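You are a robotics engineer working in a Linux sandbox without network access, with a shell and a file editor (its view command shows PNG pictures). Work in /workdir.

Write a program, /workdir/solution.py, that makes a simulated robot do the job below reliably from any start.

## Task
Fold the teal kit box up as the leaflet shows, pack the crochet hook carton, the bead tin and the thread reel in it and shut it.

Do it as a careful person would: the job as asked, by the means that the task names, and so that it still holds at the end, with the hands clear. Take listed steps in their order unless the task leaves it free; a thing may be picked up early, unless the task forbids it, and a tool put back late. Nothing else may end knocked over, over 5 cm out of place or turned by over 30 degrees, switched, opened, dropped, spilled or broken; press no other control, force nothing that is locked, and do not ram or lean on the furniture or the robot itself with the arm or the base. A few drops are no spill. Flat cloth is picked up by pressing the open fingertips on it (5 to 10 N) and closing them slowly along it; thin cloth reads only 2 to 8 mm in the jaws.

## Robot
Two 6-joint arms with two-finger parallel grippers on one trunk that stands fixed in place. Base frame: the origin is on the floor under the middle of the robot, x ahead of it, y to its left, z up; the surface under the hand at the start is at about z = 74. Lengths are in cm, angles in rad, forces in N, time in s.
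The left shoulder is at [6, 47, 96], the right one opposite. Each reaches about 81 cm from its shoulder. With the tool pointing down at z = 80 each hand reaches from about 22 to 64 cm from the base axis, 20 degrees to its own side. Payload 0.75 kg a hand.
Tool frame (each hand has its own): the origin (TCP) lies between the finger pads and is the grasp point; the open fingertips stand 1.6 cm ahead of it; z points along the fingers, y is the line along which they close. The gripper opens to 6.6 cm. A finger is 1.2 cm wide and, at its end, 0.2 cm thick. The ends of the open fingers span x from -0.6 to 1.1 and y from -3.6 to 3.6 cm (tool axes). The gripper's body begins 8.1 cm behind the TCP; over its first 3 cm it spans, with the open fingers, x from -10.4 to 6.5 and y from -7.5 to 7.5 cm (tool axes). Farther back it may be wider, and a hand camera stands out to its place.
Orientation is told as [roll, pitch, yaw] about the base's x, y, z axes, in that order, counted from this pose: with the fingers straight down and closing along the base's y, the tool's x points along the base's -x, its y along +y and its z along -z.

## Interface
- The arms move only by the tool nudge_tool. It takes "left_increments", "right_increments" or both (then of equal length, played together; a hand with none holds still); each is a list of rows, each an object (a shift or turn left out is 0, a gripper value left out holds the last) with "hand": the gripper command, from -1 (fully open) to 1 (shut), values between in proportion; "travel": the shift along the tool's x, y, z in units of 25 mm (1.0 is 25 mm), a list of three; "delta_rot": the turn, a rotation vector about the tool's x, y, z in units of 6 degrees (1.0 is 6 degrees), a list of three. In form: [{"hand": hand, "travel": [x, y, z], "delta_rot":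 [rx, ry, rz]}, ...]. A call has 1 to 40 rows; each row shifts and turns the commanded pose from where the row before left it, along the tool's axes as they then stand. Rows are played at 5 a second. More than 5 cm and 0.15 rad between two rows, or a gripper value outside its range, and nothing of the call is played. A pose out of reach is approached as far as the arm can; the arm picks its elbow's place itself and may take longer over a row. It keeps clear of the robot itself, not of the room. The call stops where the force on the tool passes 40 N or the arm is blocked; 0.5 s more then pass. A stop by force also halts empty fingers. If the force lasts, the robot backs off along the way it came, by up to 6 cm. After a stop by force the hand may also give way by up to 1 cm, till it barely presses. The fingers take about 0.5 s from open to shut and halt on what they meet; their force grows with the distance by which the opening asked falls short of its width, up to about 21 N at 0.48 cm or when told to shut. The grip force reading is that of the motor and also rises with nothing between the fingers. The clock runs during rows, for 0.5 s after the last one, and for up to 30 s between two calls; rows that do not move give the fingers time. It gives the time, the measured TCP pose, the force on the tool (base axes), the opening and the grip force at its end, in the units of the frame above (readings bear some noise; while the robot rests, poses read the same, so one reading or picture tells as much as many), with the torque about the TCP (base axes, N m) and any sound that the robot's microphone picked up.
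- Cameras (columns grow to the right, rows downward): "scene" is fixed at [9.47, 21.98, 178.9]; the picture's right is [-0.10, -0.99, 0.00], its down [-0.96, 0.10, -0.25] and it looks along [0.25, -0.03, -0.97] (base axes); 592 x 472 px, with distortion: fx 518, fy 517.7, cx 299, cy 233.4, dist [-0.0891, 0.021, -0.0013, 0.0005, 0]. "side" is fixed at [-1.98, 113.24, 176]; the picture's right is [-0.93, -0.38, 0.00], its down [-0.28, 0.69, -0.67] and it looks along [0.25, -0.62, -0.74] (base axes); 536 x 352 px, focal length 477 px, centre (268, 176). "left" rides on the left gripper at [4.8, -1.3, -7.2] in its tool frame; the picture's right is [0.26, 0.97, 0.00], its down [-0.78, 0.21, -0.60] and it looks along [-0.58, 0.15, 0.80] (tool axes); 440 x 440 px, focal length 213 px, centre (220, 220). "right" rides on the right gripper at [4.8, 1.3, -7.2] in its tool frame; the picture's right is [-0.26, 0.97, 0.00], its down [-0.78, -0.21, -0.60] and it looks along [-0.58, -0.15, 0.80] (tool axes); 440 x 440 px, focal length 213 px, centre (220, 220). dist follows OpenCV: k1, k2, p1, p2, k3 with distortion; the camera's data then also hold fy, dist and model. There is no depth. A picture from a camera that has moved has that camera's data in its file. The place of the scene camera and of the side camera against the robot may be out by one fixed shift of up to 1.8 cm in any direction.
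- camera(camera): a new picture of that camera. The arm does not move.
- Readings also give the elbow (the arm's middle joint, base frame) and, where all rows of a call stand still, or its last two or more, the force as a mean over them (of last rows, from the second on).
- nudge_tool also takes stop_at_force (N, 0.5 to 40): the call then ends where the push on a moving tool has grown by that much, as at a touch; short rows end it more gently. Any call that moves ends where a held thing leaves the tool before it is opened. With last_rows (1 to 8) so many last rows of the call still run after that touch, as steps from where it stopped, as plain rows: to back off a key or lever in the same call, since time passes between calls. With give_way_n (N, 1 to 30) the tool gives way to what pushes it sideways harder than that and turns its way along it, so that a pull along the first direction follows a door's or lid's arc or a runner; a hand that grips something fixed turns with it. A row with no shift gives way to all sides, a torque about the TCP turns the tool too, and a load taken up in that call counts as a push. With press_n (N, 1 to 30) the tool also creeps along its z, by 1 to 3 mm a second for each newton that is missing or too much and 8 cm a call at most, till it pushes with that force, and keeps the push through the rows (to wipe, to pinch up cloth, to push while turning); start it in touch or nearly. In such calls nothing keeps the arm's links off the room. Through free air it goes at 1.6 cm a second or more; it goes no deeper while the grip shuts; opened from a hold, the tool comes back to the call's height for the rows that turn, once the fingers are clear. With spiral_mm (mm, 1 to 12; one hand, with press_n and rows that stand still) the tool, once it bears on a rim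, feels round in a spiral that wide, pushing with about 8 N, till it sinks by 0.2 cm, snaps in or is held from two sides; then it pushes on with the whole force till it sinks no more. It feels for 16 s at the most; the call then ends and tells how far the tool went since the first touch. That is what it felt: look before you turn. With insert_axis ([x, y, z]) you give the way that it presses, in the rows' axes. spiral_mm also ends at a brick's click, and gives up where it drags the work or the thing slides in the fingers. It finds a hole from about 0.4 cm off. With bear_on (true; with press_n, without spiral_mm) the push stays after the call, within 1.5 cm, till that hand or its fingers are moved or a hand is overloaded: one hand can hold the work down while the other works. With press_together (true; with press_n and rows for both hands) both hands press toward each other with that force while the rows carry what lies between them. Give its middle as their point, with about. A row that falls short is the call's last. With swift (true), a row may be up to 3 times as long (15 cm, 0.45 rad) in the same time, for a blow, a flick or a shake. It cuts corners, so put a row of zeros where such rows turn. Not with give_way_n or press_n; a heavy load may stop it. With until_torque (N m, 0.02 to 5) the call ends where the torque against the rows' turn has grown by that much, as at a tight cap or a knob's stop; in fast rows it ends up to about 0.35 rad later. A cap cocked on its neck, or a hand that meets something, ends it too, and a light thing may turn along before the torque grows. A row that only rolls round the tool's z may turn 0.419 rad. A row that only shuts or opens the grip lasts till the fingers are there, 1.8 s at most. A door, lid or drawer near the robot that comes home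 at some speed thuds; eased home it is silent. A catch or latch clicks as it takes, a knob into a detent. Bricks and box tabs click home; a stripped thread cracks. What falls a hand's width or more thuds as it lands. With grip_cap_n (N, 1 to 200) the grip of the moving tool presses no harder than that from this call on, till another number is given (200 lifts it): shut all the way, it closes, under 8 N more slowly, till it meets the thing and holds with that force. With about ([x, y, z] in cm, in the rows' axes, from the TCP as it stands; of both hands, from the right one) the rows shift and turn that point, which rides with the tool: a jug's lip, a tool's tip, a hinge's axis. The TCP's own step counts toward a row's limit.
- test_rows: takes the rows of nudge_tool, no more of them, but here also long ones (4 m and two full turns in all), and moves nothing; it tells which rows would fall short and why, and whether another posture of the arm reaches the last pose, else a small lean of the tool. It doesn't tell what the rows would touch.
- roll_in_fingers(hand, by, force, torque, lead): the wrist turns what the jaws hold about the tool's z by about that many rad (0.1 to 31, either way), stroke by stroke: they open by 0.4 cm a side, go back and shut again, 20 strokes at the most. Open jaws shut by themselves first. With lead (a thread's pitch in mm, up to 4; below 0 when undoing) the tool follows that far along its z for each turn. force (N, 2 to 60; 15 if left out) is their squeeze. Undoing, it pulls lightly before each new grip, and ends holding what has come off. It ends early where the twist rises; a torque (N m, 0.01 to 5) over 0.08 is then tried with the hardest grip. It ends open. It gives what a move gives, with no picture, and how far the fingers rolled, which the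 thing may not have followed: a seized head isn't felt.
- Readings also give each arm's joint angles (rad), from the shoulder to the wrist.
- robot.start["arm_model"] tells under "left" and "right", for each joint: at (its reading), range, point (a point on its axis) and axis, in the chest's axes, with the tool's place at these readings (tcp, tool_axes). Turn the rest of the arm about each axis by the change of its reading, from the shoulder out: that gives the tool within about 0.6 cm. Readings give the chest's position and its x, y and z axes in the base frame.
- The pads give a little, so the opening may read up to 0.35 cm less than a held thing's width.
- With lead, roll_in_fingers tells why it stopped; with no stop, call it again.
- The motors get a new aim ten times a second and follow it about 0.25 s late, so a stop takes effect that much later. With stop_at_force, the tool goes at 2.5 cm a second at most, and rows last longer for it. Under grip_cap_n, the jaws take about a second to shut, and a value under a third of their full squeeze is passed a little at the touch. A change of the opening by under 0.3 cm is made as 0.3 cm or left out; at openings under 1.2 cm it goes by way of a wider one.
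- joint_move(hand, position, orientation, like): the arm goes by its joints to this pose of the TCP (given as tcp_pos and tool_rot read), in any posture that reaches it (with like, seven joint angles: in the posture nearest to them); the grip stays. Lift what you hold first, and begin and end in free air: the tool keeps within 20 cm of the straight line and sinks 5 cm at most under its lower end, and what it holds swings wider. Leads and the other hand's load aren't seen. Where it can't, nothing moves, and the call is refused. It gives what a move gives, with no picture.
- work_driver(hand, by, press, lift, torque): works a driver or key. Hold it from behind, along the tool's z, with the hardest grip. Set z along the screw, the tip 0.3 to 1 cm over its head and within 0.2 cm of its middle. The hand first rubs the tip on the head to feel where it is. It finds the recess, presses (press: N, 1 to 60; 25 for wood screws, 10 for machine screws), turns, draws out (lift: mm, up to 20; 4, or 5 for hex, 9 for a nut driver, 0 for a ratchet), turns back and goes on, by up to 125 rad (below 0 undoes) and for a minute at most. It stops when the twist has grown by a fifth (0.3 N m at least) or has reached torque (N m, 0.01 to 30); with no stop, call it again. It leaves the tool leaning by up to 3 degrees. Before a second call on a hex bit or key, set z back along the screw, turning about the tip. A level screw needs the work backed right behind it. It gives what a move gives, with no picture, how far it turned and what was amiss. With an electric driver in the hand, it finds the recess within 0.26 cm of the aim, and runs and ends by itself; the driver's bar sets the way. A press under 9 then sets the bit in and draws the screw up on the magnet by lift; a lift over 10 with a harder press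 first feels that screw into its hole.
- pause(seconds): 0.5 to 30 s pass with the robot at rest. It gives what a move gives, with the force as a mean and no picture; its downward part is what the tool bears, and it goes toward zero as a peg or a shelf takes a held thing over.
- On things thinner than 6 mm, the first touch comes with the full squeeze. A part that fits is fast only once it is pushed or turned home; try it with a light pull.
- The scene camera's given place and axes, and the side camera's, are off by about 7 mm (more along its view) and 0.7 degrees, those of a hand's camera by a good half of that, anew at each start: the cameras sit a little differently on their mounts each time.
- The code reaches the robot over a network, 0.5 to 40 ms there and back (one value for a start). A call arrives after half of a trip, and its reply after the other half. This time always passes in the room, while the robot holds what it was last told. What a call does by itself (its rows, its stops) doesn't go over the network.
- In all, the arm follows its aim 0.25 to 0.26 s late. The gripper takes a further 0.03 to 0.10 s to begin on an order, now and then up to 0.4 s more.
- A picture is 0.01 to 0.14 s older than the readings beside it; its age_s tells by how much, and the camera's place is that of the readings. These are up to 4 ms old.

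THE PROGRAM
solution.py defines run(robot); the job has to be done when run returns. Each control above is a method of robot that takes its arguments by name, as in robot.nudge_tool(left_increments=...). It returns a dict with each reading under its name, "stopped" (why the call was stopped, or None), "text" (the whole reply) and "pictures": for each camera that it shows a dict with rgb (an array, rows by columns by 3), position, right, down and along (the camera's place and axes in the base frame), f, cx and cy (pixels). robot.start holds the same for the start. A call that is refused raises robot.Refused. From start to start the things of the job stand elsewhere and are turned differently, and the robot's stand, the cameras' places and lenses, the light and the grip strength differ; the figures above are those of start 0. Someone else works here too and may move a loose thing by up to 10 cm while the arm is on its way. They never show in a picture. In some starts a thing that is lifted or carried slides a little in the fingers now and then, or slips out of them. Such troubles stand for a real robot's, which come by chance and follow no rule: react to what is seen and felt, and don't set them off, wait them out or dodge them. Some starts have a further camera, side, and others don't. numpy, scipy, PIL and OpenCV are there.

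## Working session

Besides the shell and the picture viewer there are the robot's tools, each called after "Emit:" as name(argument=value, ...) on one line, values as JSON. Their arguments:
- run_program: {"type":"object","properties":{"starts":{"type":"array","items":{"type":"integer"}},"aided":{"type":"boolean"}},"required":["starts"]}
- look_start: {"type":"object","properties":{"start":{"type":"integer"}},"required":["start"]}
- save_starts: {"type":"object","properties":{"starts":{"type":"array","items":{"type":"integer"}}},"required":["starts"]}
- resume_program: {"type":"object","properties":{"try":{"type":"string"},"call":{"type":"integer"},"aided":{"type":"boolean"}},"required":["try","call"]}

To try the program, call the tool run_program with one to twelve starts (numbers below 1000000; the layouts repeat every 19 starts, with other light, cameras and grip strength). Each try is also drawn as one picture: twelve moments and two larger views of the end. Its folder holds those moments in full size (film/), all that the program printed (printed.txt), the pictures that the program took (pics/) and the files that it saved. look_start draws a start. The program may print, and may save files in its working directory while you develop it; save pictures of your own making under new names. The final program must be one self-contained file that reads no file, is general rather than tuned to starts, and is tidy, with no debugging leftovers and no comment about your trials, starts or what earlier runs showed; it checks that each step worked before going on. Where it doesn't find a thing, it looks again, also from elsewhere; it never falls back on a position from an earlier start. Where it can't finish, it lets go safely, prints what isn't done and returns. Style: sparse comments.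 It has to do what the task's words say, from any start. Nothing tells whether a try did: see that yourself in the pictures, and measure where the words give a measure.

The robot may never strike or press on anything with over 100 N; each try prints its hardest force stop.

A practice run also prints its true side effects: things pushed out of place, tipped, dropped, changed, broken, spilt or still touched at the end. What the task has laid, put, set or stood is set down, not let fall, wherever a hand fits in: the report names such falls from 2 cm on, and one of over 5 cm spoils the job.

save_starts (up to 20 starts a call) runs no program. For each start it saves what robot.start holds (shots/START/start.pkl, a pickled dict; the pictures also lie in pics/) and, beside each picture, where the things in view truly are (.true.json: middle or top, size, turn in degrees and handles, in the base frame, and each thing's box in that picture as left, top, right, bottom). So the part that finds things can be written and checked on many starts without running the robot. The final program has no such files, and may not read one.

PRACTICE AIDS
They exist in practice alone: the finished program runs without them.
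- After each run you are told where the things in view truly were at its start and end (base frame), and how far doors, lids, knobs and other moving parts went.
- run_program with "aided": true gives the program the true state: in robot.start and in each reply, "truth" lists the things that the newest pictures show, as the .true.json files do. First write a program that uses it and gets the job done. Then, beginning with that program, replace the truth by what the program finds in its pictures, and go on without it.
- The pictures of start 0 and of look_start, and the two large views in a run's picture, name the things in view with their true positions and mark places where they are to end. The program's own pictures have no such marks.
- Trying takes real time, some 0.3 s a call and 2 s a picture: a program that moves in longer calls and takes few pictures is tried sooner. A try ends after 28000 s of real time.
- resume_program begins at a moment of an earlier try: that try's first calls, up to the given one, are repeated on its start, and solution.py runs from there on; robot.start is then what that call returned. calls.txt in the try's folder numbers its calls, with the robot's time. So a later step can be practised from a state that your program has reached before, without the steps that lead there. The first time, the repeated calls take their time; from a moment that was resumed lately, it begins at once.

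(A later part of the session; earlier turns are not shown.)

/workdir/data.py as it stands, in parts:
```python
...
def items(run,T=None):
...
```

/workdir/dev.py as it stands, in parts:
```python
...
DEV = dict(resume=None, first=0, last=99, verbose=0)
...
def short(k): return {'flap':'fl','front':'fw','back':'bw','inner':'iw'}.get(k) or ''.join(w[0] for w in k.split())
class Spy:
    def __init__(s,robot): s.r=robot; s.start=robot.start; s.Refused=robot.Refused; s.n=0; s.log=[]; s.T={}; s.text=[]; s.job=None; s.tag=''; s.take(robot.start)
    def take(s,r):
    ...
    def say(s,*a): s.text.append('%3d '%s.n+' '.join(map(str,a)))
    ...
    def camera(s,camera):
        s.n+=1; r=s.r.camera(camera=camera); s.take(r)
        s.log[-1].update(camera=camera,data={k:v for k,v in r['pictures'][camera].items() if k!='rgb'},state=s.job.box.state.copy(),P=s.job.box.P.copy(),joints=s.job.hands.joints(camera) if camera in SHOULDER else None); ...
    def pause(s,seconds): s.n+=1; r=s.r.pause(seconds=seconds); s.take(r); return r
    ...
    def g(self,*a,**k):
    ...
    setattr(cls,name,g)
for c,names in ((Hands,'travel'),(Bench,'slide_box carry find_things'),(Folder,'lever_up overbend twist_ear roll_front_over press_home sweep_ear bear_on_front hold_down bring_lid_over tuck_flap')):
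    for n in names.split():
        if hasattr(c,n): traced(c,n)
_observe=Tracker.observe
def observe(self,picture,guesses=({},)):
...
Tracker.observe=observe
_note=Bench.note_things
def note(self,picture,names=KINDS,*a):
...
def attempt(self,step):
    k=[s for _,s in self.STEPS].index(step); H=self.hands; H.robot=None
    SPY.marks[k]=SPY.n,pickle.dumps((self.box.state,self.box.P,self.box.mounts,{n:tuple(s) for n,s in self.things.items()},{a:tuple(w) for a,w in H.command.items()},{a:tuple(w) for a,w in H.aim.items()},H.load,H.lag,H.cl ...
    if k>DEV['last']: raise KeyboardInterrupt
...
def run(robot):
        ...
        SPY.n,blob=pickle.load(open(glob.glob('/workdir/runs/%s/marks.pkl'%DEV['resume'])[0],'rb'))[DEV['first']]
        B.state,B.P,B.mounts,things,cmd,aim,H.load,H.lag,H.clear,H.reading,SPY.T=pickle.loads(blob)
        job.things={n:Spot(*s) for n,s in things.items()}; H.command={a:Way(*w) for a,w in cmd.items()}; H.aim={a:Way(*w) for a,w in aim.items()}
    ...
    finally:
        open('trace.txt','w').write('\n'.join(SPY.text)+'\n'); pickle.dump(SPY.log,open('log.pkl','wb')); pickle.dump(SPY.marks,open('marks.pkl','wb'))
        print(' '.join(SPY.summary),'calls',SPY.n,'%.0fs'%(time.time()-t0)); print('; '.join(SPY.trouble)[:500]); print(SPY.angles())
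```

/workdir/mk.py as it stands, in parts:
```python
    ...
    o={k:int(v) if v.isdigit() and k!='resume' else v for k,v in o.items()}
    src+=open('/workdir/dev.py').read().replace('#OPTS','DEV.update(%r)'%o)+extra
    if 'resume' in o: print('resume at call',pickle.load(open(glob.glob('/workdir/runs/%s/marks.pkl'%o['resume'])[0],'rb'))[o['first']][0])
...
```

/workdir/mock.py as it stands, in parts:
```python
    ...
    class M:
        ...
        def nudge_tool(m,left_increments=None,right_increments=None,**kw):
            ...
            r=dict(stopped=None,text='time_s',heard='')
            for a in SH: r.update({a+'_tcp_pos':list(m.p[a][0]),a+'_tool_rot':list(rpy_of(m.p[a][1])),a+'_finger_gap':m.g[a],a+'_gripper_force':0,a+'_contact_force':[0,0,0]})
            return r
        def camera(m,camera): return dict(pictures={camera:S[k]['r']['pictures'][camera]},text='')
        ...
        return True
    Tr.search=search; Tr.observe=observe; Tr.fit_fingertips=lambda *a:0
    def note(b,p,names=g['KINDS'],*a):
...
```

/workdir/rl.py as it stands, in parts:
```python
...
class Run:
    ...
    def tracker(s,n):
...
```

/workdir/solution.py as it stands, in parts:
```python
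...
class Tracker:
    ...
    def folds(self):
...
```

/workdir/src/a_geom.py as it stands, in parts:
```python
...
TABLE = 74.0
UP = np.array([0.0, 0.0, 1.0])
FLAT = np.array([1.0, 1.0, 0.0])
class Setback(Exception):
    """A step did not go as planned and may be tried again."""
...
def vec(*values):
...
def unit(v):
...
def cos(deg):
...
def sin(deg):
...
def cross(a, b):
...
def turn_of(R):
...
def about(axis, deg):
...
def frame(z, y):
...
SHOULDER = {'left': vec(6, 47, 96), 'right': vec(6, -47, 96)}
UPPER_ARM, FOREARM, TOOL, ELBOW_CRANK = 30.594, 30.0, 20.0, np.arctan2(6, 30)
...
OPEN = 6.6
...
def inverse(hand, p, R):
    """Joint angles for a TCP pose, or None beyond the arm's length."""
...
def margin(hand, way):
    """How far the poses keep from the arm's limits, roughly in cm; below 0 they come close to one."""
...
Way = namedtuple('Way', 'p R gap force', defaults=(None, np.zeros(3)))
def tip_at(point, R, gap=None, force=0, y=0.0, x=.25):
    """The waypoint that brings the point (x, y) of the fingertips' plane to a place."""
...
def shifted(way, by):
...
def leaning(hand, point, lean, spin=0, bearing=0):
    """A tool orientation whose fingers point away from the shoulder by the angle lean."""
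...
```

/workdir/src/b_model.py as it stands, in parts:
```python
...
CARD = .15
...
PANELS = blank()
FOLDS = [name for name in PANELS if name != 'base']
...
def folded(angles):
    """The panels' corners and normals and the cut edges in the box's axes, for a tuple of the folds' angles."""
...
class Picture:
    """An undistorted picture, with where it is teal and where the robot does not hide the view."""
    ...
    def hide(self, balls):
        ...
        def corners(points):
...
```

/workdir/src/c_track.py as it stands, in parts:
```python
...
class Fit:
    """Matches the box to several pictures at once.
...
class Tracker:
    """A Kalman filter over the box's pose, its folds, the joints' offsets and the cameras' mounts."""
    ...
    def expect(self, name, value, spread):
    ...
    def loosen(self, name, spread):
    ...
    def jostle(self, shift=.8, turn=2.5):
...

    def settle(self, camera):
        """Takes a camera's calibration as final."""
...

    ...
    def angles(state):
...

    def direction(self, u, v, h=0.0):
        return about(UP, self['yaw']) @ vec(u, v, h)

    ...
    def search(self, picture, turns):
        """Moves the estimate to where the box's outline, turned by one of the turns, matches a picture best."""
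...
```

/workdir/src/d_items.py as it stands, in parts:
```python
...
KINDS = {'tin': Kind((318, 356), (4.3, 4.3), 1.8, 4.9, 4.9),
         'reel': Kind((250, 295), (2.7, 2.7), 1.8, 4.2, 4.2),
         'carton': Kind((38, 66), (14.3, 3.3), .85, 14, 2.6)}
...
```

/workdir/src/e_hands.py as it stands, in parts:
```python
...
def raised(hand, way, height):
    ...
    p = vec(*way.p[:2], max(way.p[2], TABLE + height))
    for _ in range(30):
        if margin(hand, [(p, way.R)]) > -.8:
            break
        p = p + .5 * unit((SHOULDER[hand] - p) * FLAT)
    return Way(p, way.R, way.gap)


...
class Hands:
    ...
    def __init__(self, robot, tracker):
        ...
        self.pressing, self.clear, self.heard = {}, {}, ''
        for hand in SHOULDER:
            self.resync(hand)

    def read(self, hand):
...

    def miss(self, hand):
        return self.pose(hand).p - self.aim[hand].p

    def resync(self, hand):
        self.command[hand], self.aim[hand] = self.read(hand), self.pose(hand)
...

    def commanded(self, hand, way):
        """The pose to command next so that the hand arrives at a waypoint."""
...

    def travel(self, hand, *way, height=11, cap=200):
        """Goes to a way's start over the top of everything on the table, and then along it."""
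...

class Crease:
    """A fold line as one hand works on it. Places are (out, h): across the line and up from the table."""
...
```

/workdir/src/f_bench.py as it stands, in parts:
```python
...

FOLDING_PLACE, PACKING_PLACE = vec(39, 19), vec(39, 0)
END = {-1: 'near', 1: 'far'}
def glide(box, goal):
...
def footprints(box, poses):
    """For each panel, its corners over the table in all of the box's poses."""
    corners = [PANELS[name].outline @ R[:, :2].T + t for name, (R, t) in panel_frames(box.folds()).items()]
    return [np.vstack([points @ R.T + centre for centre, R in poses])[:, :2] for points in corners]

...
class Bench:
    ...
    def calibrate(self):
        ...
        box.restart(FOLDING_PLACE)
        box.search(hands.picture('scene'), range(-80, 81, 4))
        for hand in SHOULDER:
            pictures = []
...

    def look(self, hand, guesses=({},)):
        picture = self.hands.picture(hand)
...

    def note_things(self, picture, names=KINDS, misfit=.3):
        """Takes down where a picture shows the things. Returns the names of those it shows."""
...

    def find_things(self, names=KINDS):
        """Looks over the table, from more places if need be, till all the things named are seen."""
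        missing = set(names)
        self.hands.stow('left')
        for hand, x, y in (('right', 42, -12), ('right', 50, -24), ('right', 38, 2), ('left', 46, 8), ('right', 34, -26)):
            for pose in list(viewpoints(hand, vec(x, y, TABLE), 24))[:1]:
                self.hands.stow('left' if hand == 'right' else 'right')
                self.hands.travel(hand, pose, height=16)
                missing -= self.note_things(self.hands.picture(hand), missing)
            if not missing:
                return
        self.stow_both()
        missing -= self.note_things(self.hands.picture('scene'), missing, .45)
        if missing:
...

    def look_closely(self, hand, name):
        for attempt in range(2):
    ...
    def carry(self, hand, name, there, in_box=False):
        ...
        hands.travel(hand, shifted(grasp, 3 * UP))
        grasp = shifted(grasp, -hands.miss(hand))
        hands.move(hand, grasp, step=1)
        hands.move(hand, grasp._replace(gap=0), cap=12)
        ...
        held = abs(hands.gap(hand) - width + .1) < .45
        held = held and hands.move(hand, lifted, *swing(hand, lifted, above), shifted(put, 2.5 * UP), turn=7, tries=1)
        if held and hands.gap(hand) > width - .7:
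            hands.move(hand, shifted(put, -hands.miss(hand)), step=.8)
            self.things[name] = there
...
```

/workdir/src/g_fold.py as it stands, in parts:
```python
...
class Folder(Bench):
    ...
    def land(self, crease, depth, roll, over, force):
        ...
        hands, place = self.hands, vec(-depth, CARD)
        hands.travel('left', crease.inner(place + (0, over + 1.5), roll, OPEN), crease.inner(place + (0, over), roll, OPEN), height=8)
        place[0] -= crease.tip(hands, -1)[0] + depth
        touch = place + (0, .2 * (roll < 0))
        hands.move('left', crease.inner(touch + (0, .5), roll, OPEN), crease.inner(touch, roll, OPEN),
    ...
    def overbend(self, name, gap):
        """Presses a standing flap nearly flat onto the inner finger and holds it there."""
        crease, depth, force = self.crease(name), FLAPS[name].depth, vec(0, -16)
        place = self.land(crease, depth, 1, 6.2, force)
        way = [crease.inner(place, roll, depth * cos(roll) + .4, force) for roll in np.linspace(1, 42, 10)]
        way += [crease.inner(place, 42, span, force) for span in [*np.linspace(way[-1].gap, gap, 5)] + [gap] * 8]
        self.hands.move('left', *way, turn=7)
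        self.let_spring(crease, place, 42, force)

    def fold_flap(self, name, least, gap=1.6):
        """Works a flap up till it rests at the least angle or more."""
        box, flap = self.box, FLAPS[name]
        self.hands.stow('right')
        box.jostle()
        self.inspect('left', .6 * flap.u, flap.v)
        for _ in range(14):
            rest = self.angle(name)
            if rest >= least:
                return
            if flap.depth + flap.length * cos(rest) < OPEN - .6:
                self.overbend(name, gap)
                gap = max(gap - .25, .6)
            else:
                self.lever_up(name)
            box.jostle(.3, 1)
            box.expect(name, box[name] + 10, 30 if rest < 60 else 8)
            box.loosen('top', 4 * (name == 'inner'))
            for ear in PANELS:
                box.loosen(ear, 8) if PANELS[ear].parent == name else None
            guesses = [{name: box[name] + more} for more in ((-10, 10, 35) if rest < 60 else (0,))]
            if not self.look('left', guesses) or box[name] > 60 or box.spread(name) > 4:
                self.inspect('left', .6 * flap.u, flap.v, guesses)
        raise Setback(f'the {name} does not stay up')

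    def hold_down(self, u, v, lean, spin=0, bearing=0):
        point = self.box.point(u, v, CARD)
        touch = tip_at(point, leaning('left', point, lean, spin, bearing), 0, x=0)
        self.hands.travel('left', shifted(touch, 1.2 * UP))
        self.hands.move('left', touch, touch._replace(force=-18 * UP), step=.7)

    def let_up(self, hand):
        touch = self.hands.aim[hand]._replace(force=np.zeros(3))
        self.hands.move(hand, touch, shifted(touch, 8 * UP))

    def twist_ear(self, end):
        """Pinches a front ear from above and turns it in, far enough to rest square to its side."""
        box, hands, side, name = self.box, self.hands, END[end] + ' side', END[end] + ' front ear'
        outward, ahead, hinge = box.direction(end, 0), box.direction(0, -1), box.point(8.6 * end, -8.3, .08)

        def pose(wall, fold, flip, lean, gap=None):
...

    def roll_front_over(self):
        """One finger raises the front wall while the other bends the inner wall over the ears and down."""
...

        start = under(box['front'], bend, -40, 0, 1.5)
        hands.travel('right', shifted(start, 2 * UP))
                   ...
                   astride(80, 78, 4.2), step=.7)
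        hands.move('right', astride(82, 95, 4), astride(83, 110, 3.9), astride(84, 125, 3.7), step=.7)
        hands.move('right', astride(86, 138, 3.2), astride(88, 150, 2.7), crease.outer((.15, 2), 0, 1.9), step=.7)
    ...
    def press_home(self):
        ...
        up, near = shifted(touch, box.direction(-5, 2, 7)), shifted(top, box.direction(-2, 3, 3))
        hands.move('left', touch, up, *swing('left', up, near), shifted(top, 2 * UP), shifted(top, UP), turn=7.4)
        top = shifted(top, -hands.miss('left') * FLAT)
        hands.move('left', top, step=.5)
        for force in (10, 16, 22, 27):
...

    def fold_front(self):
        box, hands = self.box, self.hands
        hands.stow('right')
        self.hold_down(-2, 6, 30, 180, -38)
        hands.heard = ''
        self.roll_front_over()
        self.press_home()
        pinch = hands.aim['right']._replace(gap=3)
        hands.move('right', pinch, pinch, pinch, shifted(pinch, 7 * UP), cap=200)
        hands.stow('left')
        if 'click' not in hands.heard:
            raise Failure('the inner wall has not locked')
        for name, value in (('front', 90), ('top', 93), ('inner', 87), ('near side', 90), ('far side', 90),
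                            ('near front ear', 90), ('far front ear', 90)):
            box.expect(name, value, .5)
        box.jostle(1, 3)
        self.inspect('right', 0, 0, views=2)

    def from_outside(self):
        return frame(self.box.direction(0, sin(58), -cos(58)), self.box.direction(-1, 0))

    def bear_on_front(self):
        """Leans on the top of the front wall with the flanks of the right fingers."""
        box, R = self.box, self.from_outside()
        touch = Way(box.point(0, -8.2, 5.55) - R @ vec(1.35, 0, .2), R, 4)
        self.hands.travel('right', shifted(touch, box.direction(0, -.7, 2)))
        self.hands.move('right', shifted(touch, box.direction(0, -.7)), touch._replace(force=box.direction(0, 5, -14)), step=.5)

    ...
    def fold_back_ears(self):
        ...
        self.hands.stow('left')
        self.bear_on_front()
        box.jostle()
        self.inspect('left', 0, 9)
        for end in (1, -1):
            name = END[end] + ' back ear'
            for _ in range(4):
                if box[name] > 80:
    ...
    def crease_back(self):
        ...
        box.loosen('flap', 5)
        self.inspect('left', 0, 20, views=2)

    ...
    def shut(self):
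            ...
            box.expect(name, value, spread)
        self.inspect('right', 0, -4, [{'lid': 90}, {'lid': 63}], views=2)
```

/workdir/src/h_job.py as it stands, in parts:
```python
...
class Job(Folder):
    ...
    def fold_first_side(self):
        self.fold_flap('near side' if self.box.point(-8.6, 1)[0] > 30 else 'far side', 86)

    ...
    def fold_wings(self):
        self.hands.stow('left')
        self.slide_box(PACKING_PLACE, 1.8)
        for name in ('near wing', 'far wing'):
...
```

View /workdir/v/m.png

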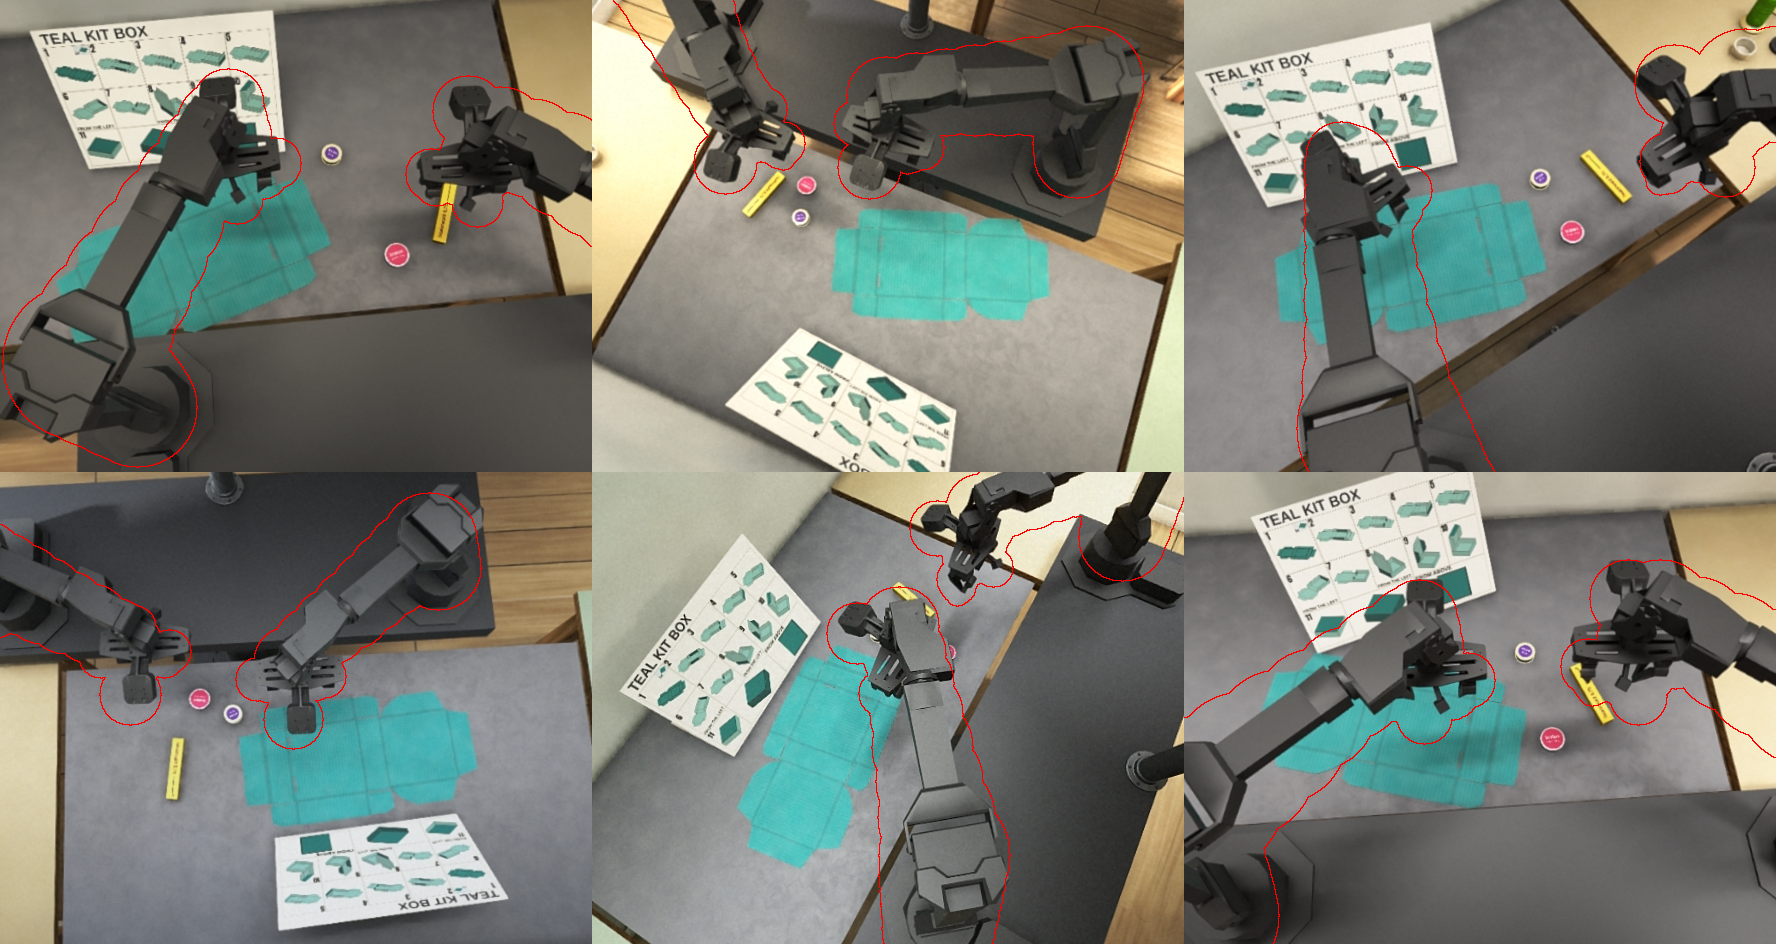

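```bash
cd /workdir && python3 - <<'E'
def sub(path,pairs):
    s=open(path).read()
    for a,b in pairs:
        assert s.count(a)==1,(path,a[:60],s.count(a))
        s=s.replace(a,b)
    open(path,'w').write(s)
def between(path,a,b,new):
    s=open(path).read(); i=s.index(a); j=s.index(b,i) if b else len(s)
    open(path,'w').write(s[:i]+new+s[j:])
open('ed.py','w').write('''def sub(path,*pairs):
    path='/workdir/src/'+path+'.py' if '.' not in path else path; s=open(path).read()
    for a,b in pairs:
        assert s.count(a)==1,(path,a[:60],s.count(a))
        s=s.replace(a,b)
    open(path,'w').write(s)
def between(path,a,b,new):
    path='/workdir/src/'+path+'.py' if '.' not in path else path; s=open(path).read(); i=s.index(a); j=s.index(b,i) if b else len(s)
    open(path,'w').write(s[:i]+new+s[j:])
''')
sub('src/c_track.py',[('''    def settle(self, camera):''','''    def doubt(self):
        self.jostle(2, 6)
        for name in FOLDS:
            if abs(self[name]) > 3:
                self.loosen(name, 10)

    def settle(self, camera):'''),
('''    def direction(self, u, v, h=0.0):''','''    def corners(self):
        return folded(self.angles(self.state))[0]

    def direction(self, u, v, h=0.0):''')])
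sub('src/e_hands.py',[('''    for _ in range(30):
        if margin(hand, [(p, way.R)]) > -.8:
            break
        p = p + .5 * unit((SHOULDER[hand] - p) * FLAT)
''','''    while np.linalg.norm(p - TOOL * way.R[:, 2] - SHOULDER[hand]) > 58:
        p = p + .5 * unit((SHOULDER[hand] - p + TOOL * way.R[:, 2]) * FLAT)
'''),
('''    def miss(self, hand):
        return self.pose(hand).p - self.aim[hand].p

''',''),
('''    def commanded(self, hand, way):''','''    def trim(self, hand):
        """Corrects the record of the command, which every stop upsets, by where the free hand has come to rest."""
        pose, aim, command = self.pose(hand), self.aim[hand], self.command[hand]
        self.command[hand] = Way(command.p + pose.p - aim.p, pose.R @ aim.R.T @ command.R)

    def commanded(self, hand, way):''')])
between('src/e_hands.py','    def travel(self','class Crease','''    def approach(self, hand, *way, cap=None, tries=2):
        """Moves quickly through free air."""
        if not self.move(hand, *way, way[-1], step=4, turn=7.4, cap=cap, tries=tries):
            raise Setback(f'the {hand} arm was held up')
        self.trim(hand)

    def travel(self, hand, *way, height=8):
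        """Goes to a way's start over the top of everything on the table, and then along it."""
        height = max(height, self.tracker.corners()[..., 2].max() + 4.5)
        start, end = raised(hand, self.aim[hand], height), raised(hand, way[0], height)
        self.approach(hand, start, *swing(hand, start, end), *way, cap=200)

    def park(self, hand, pose):
        if pieces(self.aim[hand], pose, 2.5, 8) > 1 or self.gap(hand) < OPEN - .5:
            self.travel(hand, pose, height=14)

    def stow(self, hand):
        p = SHOULDER[hand] * (0, .95, 0) + vec(29, 0, 98)
        self.park(hand, Way(p, leaning(hand, p, 0), OPEN))

    def picture(self, camera):
        data = self.robot.camera(camera=camera)['pictures'][camera]
        picture = Picture(camera, data, self.joints(camera) if camera in SHOULDER else None)
        for hand in SHOULDER:
            if hand != camera:
                picture.hide(arm_balls(self.pose(hand), vec(*self.reading[hand + '_elbow']), hand))
            elif self.gap(hand) > OPEN - .5:
                picture.known *= self.clear.get(hand, 1)
        return picture


''')
sub('src/f_bench.py',[("FOLDING_PLACE, PACKING_PLACE = vec(39, 19), vec(39, 0)","FOLDING_PLACE, PACKING_PLACE = vec(39.5, 19), vec(38.5, 0)"),
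('''    corners = [PANELS[name].outline @ R[:, :2].T + t for name, (R, t) in panel_frames(box.folds()).items()]
    return [np.vstack([points @ R.T + centre for centre, R in poses])[:, :2] for points in corners]''',
'''    return [np.vstack([points @ R.T + centre for centre, R in poses])[:, :2] for points in box.corners()]'''),
('''        box.search(hands.picture('scene'), range(-80, 81, 4))
''','''        scene = hands.picture('scene')
        box.search(scene, range(-80, 81, 4))
        if not box.observe(scene):
            raise Setback('the flat blank cannot be seen')
'''),
('''        for hand in SHOULDER:
            box.settle(hand)
''','''        for camera in ('scene', *SHOULDER):
            box.settle(camera)
''')])
between('src/f_bench.py','    def look(self','    def note_things','''    def watch(self):
        """Posts the right hand in front of the box, clear of the left, for its camera to look on."""
        point = vec(38, self.box['y'] - 35, TABLE + 16)
        poses = [tip_at(point, about(UP, 90) @ frame(vec(sin(lean), 0, -cos(lean)), vec(0, 1, 0)), OPEN) for lean in (50, 40, 30)]
        self.hands.park('right', next((pose for pose in poses if margin('right', [pose]) > 0), poses[-1]))

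    def look(self, *hands):
        """Measures the box with the scene camera and these hands' cameras, from where they are."""
        pictures = [self.hands.picture(camera) for camera in ('scene', *hands)]
        if self.box.observe(*pictures):
            return True
        self.box.doubt()
        return self.box.observe(*pictures)

    def inspect(self, hand, u, v, *others, folds=()):
        """Measures the box from over (u, v) till the folds are known; looks for it afresh if it has moved."""
        box = self.box
        for _ in range(2):
            for pose in list(viewpoints(hand, box.point(u, v, 2)))[:3]:
                self.hands.travel(hand, pose)
                if self.look(hand, *others) and all(box.spread(name) < 4.5 for name in folds):
                    return
            self.stow_both()
            box.search(self.hands.picture('scene'), range(-40, 41, 4))
            self.look()
        raise Setback('the box does not look as it should')

    def check(self, hands, u, v, *folds):
        """Measures the box after it was handled, and moves the first of the hands for that only if need be."""
        self.box.jostle()
        if not self.look(*hands) or any(self.box.spread(name) > 4 for name in folds):
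            self.inspect(hands[0], u, v, *hands[1:], folds=folds)

    def let_up(self, hand, by=8):
        touch = self.hands.aim[hand]._replace(force=np.zeros(3))
        self.hands.move(hand, touch, shifted(touch, by * UP))

    def drag_blank(self, goal):
        """Draws the flat blank to a place under both fingertips."""
        box, hands = self.box, self.hands
        point = box.point(-1, 4, CARD)
        touch = tip_at(point, leaning('left', point, 12), OPEN)
        pressing = touch._replace(force=-14 * UP)
        hands.travel('left', shifted(touch, 1.2 * UP))
        hands.move('left', touch, pressing, shifted(pressing, vec(*goal, TABLE) - box.point(0, 0)), step=1)
        self.let_up('left')
        for name, value in zip('xy', goal):
            box.expect(name, value, 3)
        box.loosen('yaw', 6)
        self.check(('left', 'right'), 0, 0)

    def slide_box(self, goal, within=.8):
        """Takes the box by a standing side, slides it to a place and squares it."""
        box, hands = self.box, self.hands
        end = -1 if box['near side'] > 60 else 1
        for _ in range(4):
            if np.linalg.norm((box['x'], box['y']) - goal) < within and abs(box['yaw']) < 3 * within:
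                return
            self.watch(min(box['y'], goal[1]))

            def way(pitch):
                return [Crease('left', centre + R @ vec(8.6 * end, 4, 0), R @ vec(end, 0, 0), pitch, sign).middle((0, 3.5), 0)
                        for centre, R in glide(box, goal)]

            sign = Crease('left', box.point(8.6 * end, 4), box.direction(end, 0)).sign
            path = way(next((pitch for pitch in (0, 10, 20) if margin('left', way(pitch)) > 0), 30))
            pinch = shifted(path[0], box.direction(4.4 * end * cos(box[END[end] + ' side']), 0, -.2))
            hands.travel('left', shifted(pinch, 3.7 * UP)._replace(gap=4))
            hands.move('left', pinch)
            hands.move('left', pinch._replace(gap=0))
            hands.move('left', *path, step=1.5, turn=3.5)
            free = path[-1]._replace(gap=OPEN)
            hands.move('left', free, free, free, shifted(free, 6 * UP))
            for name, value, spread in (('x', goal[0], 1.5), ('y', goal[1], 1.5), ('yaw', 0, 5)):
                box.expect(name, value, spread)
            box.loosen(END[end] + ' side', 3)
            self.check(('left', 'right'), 0, 3)
        raise Setback('the box does not slide to its place')

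''')
sub('src/f_bench.py',[("    def watch(self):","    def watch(self, y=None):"),("vec(38, self.box['y'] - 35, TABLE + 16)","vec(38, (self.box['y'] if y is None else y) - 35, TABLE + 16)")])
between('src/f_bench.py','    def find_things','    def look_closely','''    def find_things(self, names=KINDS):
        """Looks over the table, from more places if need be, till all the things named are seen."""
        self.stow_both()
        missing = set(names) - self.note_things(self.hands.picture('scene'), names, .35)
        for hand, x, y in (('right', 42, -12), ('right', 50, -24), ('right', 34, -26), ('right', 38, 2), ('left', 46, 8)):
            for pose in list(viewpoints(hand, vec(x, y, TABLE), 24))[:bool(missing)]:
                self.hands.stow('left' if hand == 'right' else 'right')
                self.hands.travel(hand, pose, height=16)
                missing -= self.note_things(self.hands.picture(hand), missing)
        if missing:
            raise Setback(f'the {" and the ".join(missing)} cannot be seen')

''')
sub('src/f_bench.py',[("        grasp = shifted(grasp, -hands.miss(hand))\n",""),
('''        held = held and hands.move(hand, lifted, *swing(hand, lifted, above), shifted(put, 2.5 * UP), turn=7, tries=1)
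        if held and hands.gap(hand) > width - .7:
            hands.move(hand, shifted(put, -hands.miss(hand)), step=.8)''','''        held = held and hands.move(hand, lifted, *swing(hand, lifted, above), *[shifted(put, 2.5 * UP)] * 2, turn=7, tries=1)
        if held and hands.gap(hand) > width - .7:
            hands.trim(hand)
            hands.move(hand, put, step=.8)''')])

G='src/g_fold.py'
sub(G,[('''crease.inner(place + (0, over), roll, OPEN), height=8)
        place[0] -= crease.tip(hands, -1)[0] + depth
''','''crease.inner(place + (0, over), roll, OPEN))
'''),
('''        crease, depth, force = self.crease(name), FLAPS[name].depth, vec(0, -16)
''','''        flap, crease, force = FLAPS[name], self.crease(name), vec(0, -16)
        depth = min(flap.depth, OPEN - flap.length * cos(self.angle(name)) - .95)
'''),
('''        way += [crease.inner(place, 42, span, force) for span in [*np.linspace(way[-1].gap, gap, 5)] + [gap] * 8]
        self.hands.move('left', *way, turn=7)
        self.let_spring(crease, place, 42, force)''','''        way += [crease.inner(place, 42, span, .8 * force) for span in [*np.linspace(way[-1].gap, gap, 5)] + [gap] * 8]
        self.hands.move('left', *way, turn=7)
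        self.let_spring(crease, place, 42, .5 * force)''')])
between(G,'    def fold_flap(','    def roll_front_over','''    def fold_flap(self, name, least, gap=1.6):
        """Works a flap up till it rests at the least angle or more."""
        box, flap = self.box, FLAPS[name]
        self.watch()
        self.check(('left', 'right'), .6 * flap.u, flap.v)
        for _ in range(16):
            rest = self.angle(name)
            if rest >= least:
                return
            if flap.depth + flap.length * cos(rest) < OPEN - .45:
                self.overbend(name, gap)
                gap = max(gap - .25, .6)
                for ear in (ear for ear in FOLDS if PANELS[ear].parent == name):
                    box.expect(ear, box[ear] - 10, 12)
                box.expect(name, box[name] + 6, 12)
            else:
                self.lever_up(name)
                box.expect(name, box[name] + 15, 25)
            self.check(('left', 'right'), .6 * flap.u, flap.v, name)
        raise Setback(f'the {name} does not stay up')

    def hold_down(self, u, v, lean, spin=0, bearing=0):
        point = self.box.point(u, v, CARD)
        touch = tip_at(point, leaning('left', point, lean, spin, bearing), 0, x=0)
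        self.hands.travel('left', shifted(touch, 1.2 * UP))
        self.hands.move('left', touch, touch._replace(force=-18 * UP), step=.7)

    def twist_ear(self, end):
        """Pinches a front ear from above and turns it in, as far as the wrist allows."""
        box, hands, side, name = self.box, self.hands, END[end] + ' side', END[end] + ' front ear'
        outward, ahead, hinge = box.direction(end, 0), box.direction(0, -1), box.point(8.6 * end, -8.3, .08)

        def pose(wall, fold, flip, lean, gap=None):
            upward, inward = outward * cos(wall) + UP * sin(wall), UP * cos(wall) - outward * sin(wall)
            along = ahead * cos(fold) + inward * sin(fold)
            point = hinge + 3.5 * upward + 3.8 * along
            slant = np.tan(np.radians(lean)) * (along @ unit((SHOULDER['right'] - point) * FLAT))
            return tip_at(point, frame(-upward - slant * along, flip * cross(upward, along)), gap)

        def turn(last, *grip):
            # lifted at first, so that the ear's lower edge passes over the front wall's
            return [shifted(pose(85, fold, *grip), np.interp(fold, (30, 90), (.6, 0)) * UP) for fold in np.linspace(box[name], last, 14)]

        def ease(plan):
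            way = turn(*plan)
            joints = [inverse('right', p, R) for p, R, *_ in way]
            if margin('right', way) < -1.2 or np.abs(np.diff([q[5] for q in joints])).max() > 2:
                return -99
            return plan[0] / 30 + min(0, margin('right', way)) - .01 * plan[2] - .01 * max(abs(q[5]) for q in joints)

        last, *grip = max(((last, flip, lean) for last in (162, 90) for flip in (1, -1) for lean in (0, 10, 20)), key=ease)
        astride, way, rest = pose(box[side], box[name], *grip, 4), turn(last, *grip), .58 * last - 6
        hands.travel('right', shifted(astride, 3.5 * UP))
        hands.move('right', astride)
        hands.move('right', astride._replace(gap=0))
        if hands.move('right', way[0], *way, *way[-1:] * 6, turn=7.4, tries=1):
            hands.move('right', *[pose(86, fold, *grip) for fold in np.linspace(last, rest + 7, 5)], pose(86, rest, *grip, 2.5), turn=7.4)
        free = hands.aim['right']._replace(gap=3)
        hands.move('right', free, free, shifted(free, 5 * UP), shifted(free, 9 * UP)._replace(gap=OPEN), step=3)

    def fold_front_ears(self):
        box, hands = self.box, self.hands
        for end in (-1, 1):
            name = END[end] + ' front ear'
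            for _ in range(5):
                if box[name] > 76:
                    break
                if 'left' not in hands.pressing:
                    self.watch()
                    self.hold_down(0, 21, 20)
                    box.loosen(name, 6)
                    self.check(('right',), 0, -8, name)
                self.twist_ear(end)
                box.loosen(END[end] + ' side', 5)
                box.expect(name, 65, 35)
                self.check(('right',), 4 * end, -8, name)
            else:
                raise Setback(f'the {name} does not stay in')
        self.watch()
        self.let_up('left')

''')
between(G,'        start = under(box[','        hands.move(\'right\', astride(82','''        rising = [(box['front'], bend, -40, 0), (7, bend + 14, -40, 0), (14, bend + 22, -40, 0), (27, bend + 25, -42, 1.5),
                  (40, bend + 28, -45, 4), (55, bend + 30, -48, 4.6), (68, 63, -50, 4.8), (74, 67, -46, 4.8)]
        start = under(*rising[0], 1.5)
        hands.travel('right', shifted(start, 2 * UP), start)
        hands.move('right', *[under(wall, max(bend, min(more, 67)), *rest) for wall, more, *rest in rising if wall >= box['front']],
                   astride(80, max(bend, 78), 4.2), step=.7)
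''')
sub(G,[('''        hands.move('left', touch, up, *swing('left', up, near), shifted(top, 2 * UP), shifted(top, UP), turn=7.4)
        top = shifted(top, -hands.miss('left') * FLAT)
''','''        hands.move('left', touch, up, *swing('left', up, near), shifted(top, 2 * UP), *[shifted(top, 1.3 * UP)] * 2, turn=7.4)
        hands.trim('left')
''')])
between(G,'    def fold_front(self','    def from_outside','''    def fold_front(self):
        box, hands = self.box, self.hands
        self.slide_box(PACKING_PLACE, 1.5)
        self.watch()
        self.hold_down(-2, 6, 30, 180, -38)
        box.loosen('inner', 3)
        self.check(('right',), 0, -12)
        hands.heard = ''
        self.roll_front_over()
        self.press_home()
        pinch = hands.aim['right']._replace(gap=3)
        hands.move('right', pinch, pinch, pinch, shifted(pinch, 7 * UP), cap=200)
        hands.stow('left')
        walls = [END[end] + part for end in END for part in (' side', ' front ear')]
        if 'click' in hands.heard:
            for name, value in (('front', 90), ('top', 93), ('inner', 87), *((name, 90) for name in walls)):
                box.expect(name, value, 1)
            box.jostle(1, 3)
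            return self.inspect('right', 0, 0)
        for name, value, spread in (('front', 40, 25), ('top', 10, 10), ('inner', 65, 25), *((name, box[name], 8) for name in walls)):
            box.expect(name, value, spread)
        box.jostle(1, 3)
        self.watch()
        self.inspect('left', 0, -5, 'right', folds=['front'])
        raise Setback('the inner wall has not locked')

''')
sub(G,[('''        self.bear_on_front()
        box.jostle()
        self.inspect('left', 0, 9)
''','''        self.bear_on_front()
        box.jostle()
        for end in END:
            box.loosen(END[end] + ' back ear', 6)
        self.inspect('left', 0, 9)
'''),
('''                box.jostle(.3, 1)
                box.expect(name, 88, 25)
                self.inspect('left', 4 * end, 9, [{name: 88}, {name: 40}])''','''                box.jostle()
                box.expect(name, 65, 35)
                self.inspect('left', 4 * end, 9, folds=[name])'''),
("        self.inspect('left', 0, 20, views=2)","        self.watch()\n        self.inspect('left', 0, 20, 'right', folds=['back'])"),
('''        self.inspect('right', 0, -4, [{'lid': 90}, {'lid': 63}], views=2)''','''        self.watch()
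        self.check(('right',), 0, -4, 'lid')''')])
sub('src/h_job.py',[('''        self.fold_flap('near side' if self.box.point(-8.6, 1)[0] > 30 else 'far side', 86)''','''        if self.crease('near side').pitch > 10 and self.box['near side'] < 10:
            self.watch()
            self.drag_blank(FOLDING_PLACE + (1, 0))
        self.fold_flap('near side' if self.box.point(-8.6, 1)[0] > 30 else 'far side', 86)'''),
('''        self.hands.stow('left')
        self.slide_box(PACKING_PLACE, 1.8)''','''        self.slide_box(PACKING_PLACE, 1.8)''')])
E
python3 - <<'E'
import sys; sys.path.insert(0,'/workdir')
from ed import *
D='/workdir/dev.py'
between(D,'_observe=Tracker.observe','_note=Bench','''_observe=Tracker.observe; _misfit=Fit.misfit; _trim=Hands.trim
def misfit(self): SPY.quality=q=_misfit(self); return q
def trim(self,hand):
    p,a=self.pose(hand),self.aim[hand]; e=p.p-a.p; r=np.degrees(np.linalg.norm(turn_of(p.R@a.R.T))); SPY.misses.append((SPY.n,hand,*e,r))
    if np.linalg.norm(e)>.6 or r>1.5: SPY.say('  MISS',hand,e.round(2),'%.1f'%r)
    _trim(self,hand)
def observe(self,*pictures):
    loose=[k for k in FOLDS if self.spread(k)>1.8]; SPY.quality=(9,9,9); before=self.state.copy(),self.P.copy(); ok=_observe(self,*pictures); T=SPY.T; e=''; fix=[]
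    SPY.looks.append(dict(n=SPY.n,before=before,ok=ok,pictures=[p.number for p in pictures]))
    if 'box' in T:
        true=vec(*T['box']['centre'][:2],T['box']['yaw']); d=self.state[:3]-true
        if self.P[-1,-1]>0: SPY.bias=d*(1,1,0)
        d=d-SPY.bias; e='d(%.2f %.2f %.1f) '%tuple(d)
        if self.P[-1,-1]==0 and DEV.get('net'):
            if np.hypot(*d[:2])>.7 or abs(d[2])>2.5: fix.append('pose')
            fix+=[k for k in FOLDS if k in T and T[k]['n']>SPY.n-4 and self.spread(k)<4.5 and abs(T[k]['now']-self[k])>(16 if 'ear' in k or k in('top','inner') else 9)]
    SPY.say('  SEE' if ok else '  BLIND',''.join(p.camera[0] for p in pictures),'q%.2f %.2f %.0f'%tuple(SPY.quality),'(%.1f %.1f %.0f)'%(self['x'],self['y'],self['yaw']),e+' '.join('%s %.0f~%.0f%s'%(short(k),self[k],self.spread(k),'[%.0f]'%T[k]['now'] if k in T else '') for k in loose),'NET '+' '.join(map(short,fix)) if fix and ok else '')
    if fix and ok:
        SPY.trouble.append('%d net %s'%(SPY.n,','.join(map(short,fix))))
        for k,v in zip(('x','y','yaw'),true+SPY.bias): self.expect(k,v,.2)
        for k in fix:
            if k!='pose': self.expect(k,T[k]['now'],1)
    return ok
_picture=Hands.picture
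def picture(self,camera): p=_picture(self,camera); p.number=SPY.n; return p
Tracker.observe,Fit.misfit,Hands.trim,Hands.picture=observe,misfit,trim,picture
''')
sub(D,("s.tag=''; s.take","s.tag=''; s.misses=[]; s.looks=[]; s.bias=np.zeros(3); s.take"),
("if k!='pictures'},SPY.T));","if k!='pictures'},SPY.T,SPY.bias));"),("H.reading,SPY.T=pickle","H.reading,SPY.T,SPY.bias=pickle"),
("pickle.dump(SPY.marks,open('marks.pkl','wb'))","pickle.dump(SPY.marks,open('marks.pkl','wb')); pickle.dump((SPY.looks,SPY.misses),open('looks.pkl','wb'))"),
("(Bench,'slide_box carry find_things')","(Bench,'slide_box carry find_things drag_blank')"),
("state=s.job.box.state.copy(),P=s.job.box.P.copy(),","state=s.job.box.state.copy(),balls=[b for a in SHOULDER if a!=camera for b in arm_balls(s.job.hands.pose(a),vec(*s.job.hands.reading[a+'_elbow']),a)],open=camera in SHOULDER and s.job.hands.gap(camera)>6.1,"))
sub('/workdir/mock.py',("a+'_gripper_force':0,","a+'_gripper_force':0,a+'_elbow':[10,0,130],"),("    Tr.search=search;","    g['Hands'].trim=lambda *a:0\n    Tr.search=search;"))
E
./mk.py net=1 && time python3 mock.py 2 5 16 0 8 3 2>&1 | cut -c1-420; rm -f log.pkl marks.pkl trace.txt looks.pkl
```

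```text
1729 lines
== start 2
Stopped, as the near front ear does not stay in. Not done: fold the front ears, lock the front wall, fold the back ears, fold the wings, fold the flap, raise the back wall, pack the things, shut the lid.
0@0 1@36 2@55 3@97 4@139 5@150 6@162 calls 304 4s


== start 5
Stopped, as the near front ear does not stay in. Not done: fold the front ears, lock the front wall, fold the back ears, fold the wings, fold the flap, raise the back wall, pack the things, shut the lid.
0@0 1@37 2@56 3@98 4@132 5@143 6@155 calls 297 4s


== start 16
Stopped, as the near front ear does not stay in. Not done: fold the front ears, lock the front wall, fold the back ears, fold the wings, fold the flap, raise the back wall, pack the things, shut the lid.
0@0 1@36 2@75 3@117 4@159 5@170 6@182 calls 324 5s


== start 0
Stopped, as the near front ear does not stay in. Not done: fold the front ears, lock the front wall, fold the back ears, fold the wings, fold the flap, raise the back wall, pack the things, shut the lid.
0@0 1@34 2@73 3@108 4@151 5@162 6@174 calls 316 5s


== start 8
Stopped, as the near front ear does not stay in. Not done: fold the front ears, lock the front wall, fold the back ears, fold the wings, fold the flap, raise the back wall, pack the things, shut the lid.
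0@0 1@34 2@62 3@97 4@139 5@150 6@162 calls 304 4s


== start 3
Stopped, as the near front ear does not stay in. Not done: fold the front ears, lock the front wall, fold the back ears, fold the wings, fold the flap, raise the back wall, pack the things, shut the lid.
0@0 1@36 2@64 3@99 4@142 5@153 6@165 calls 307 4s


real	0m26.893s
user	0m26.922s
sys	0m0.461s
```

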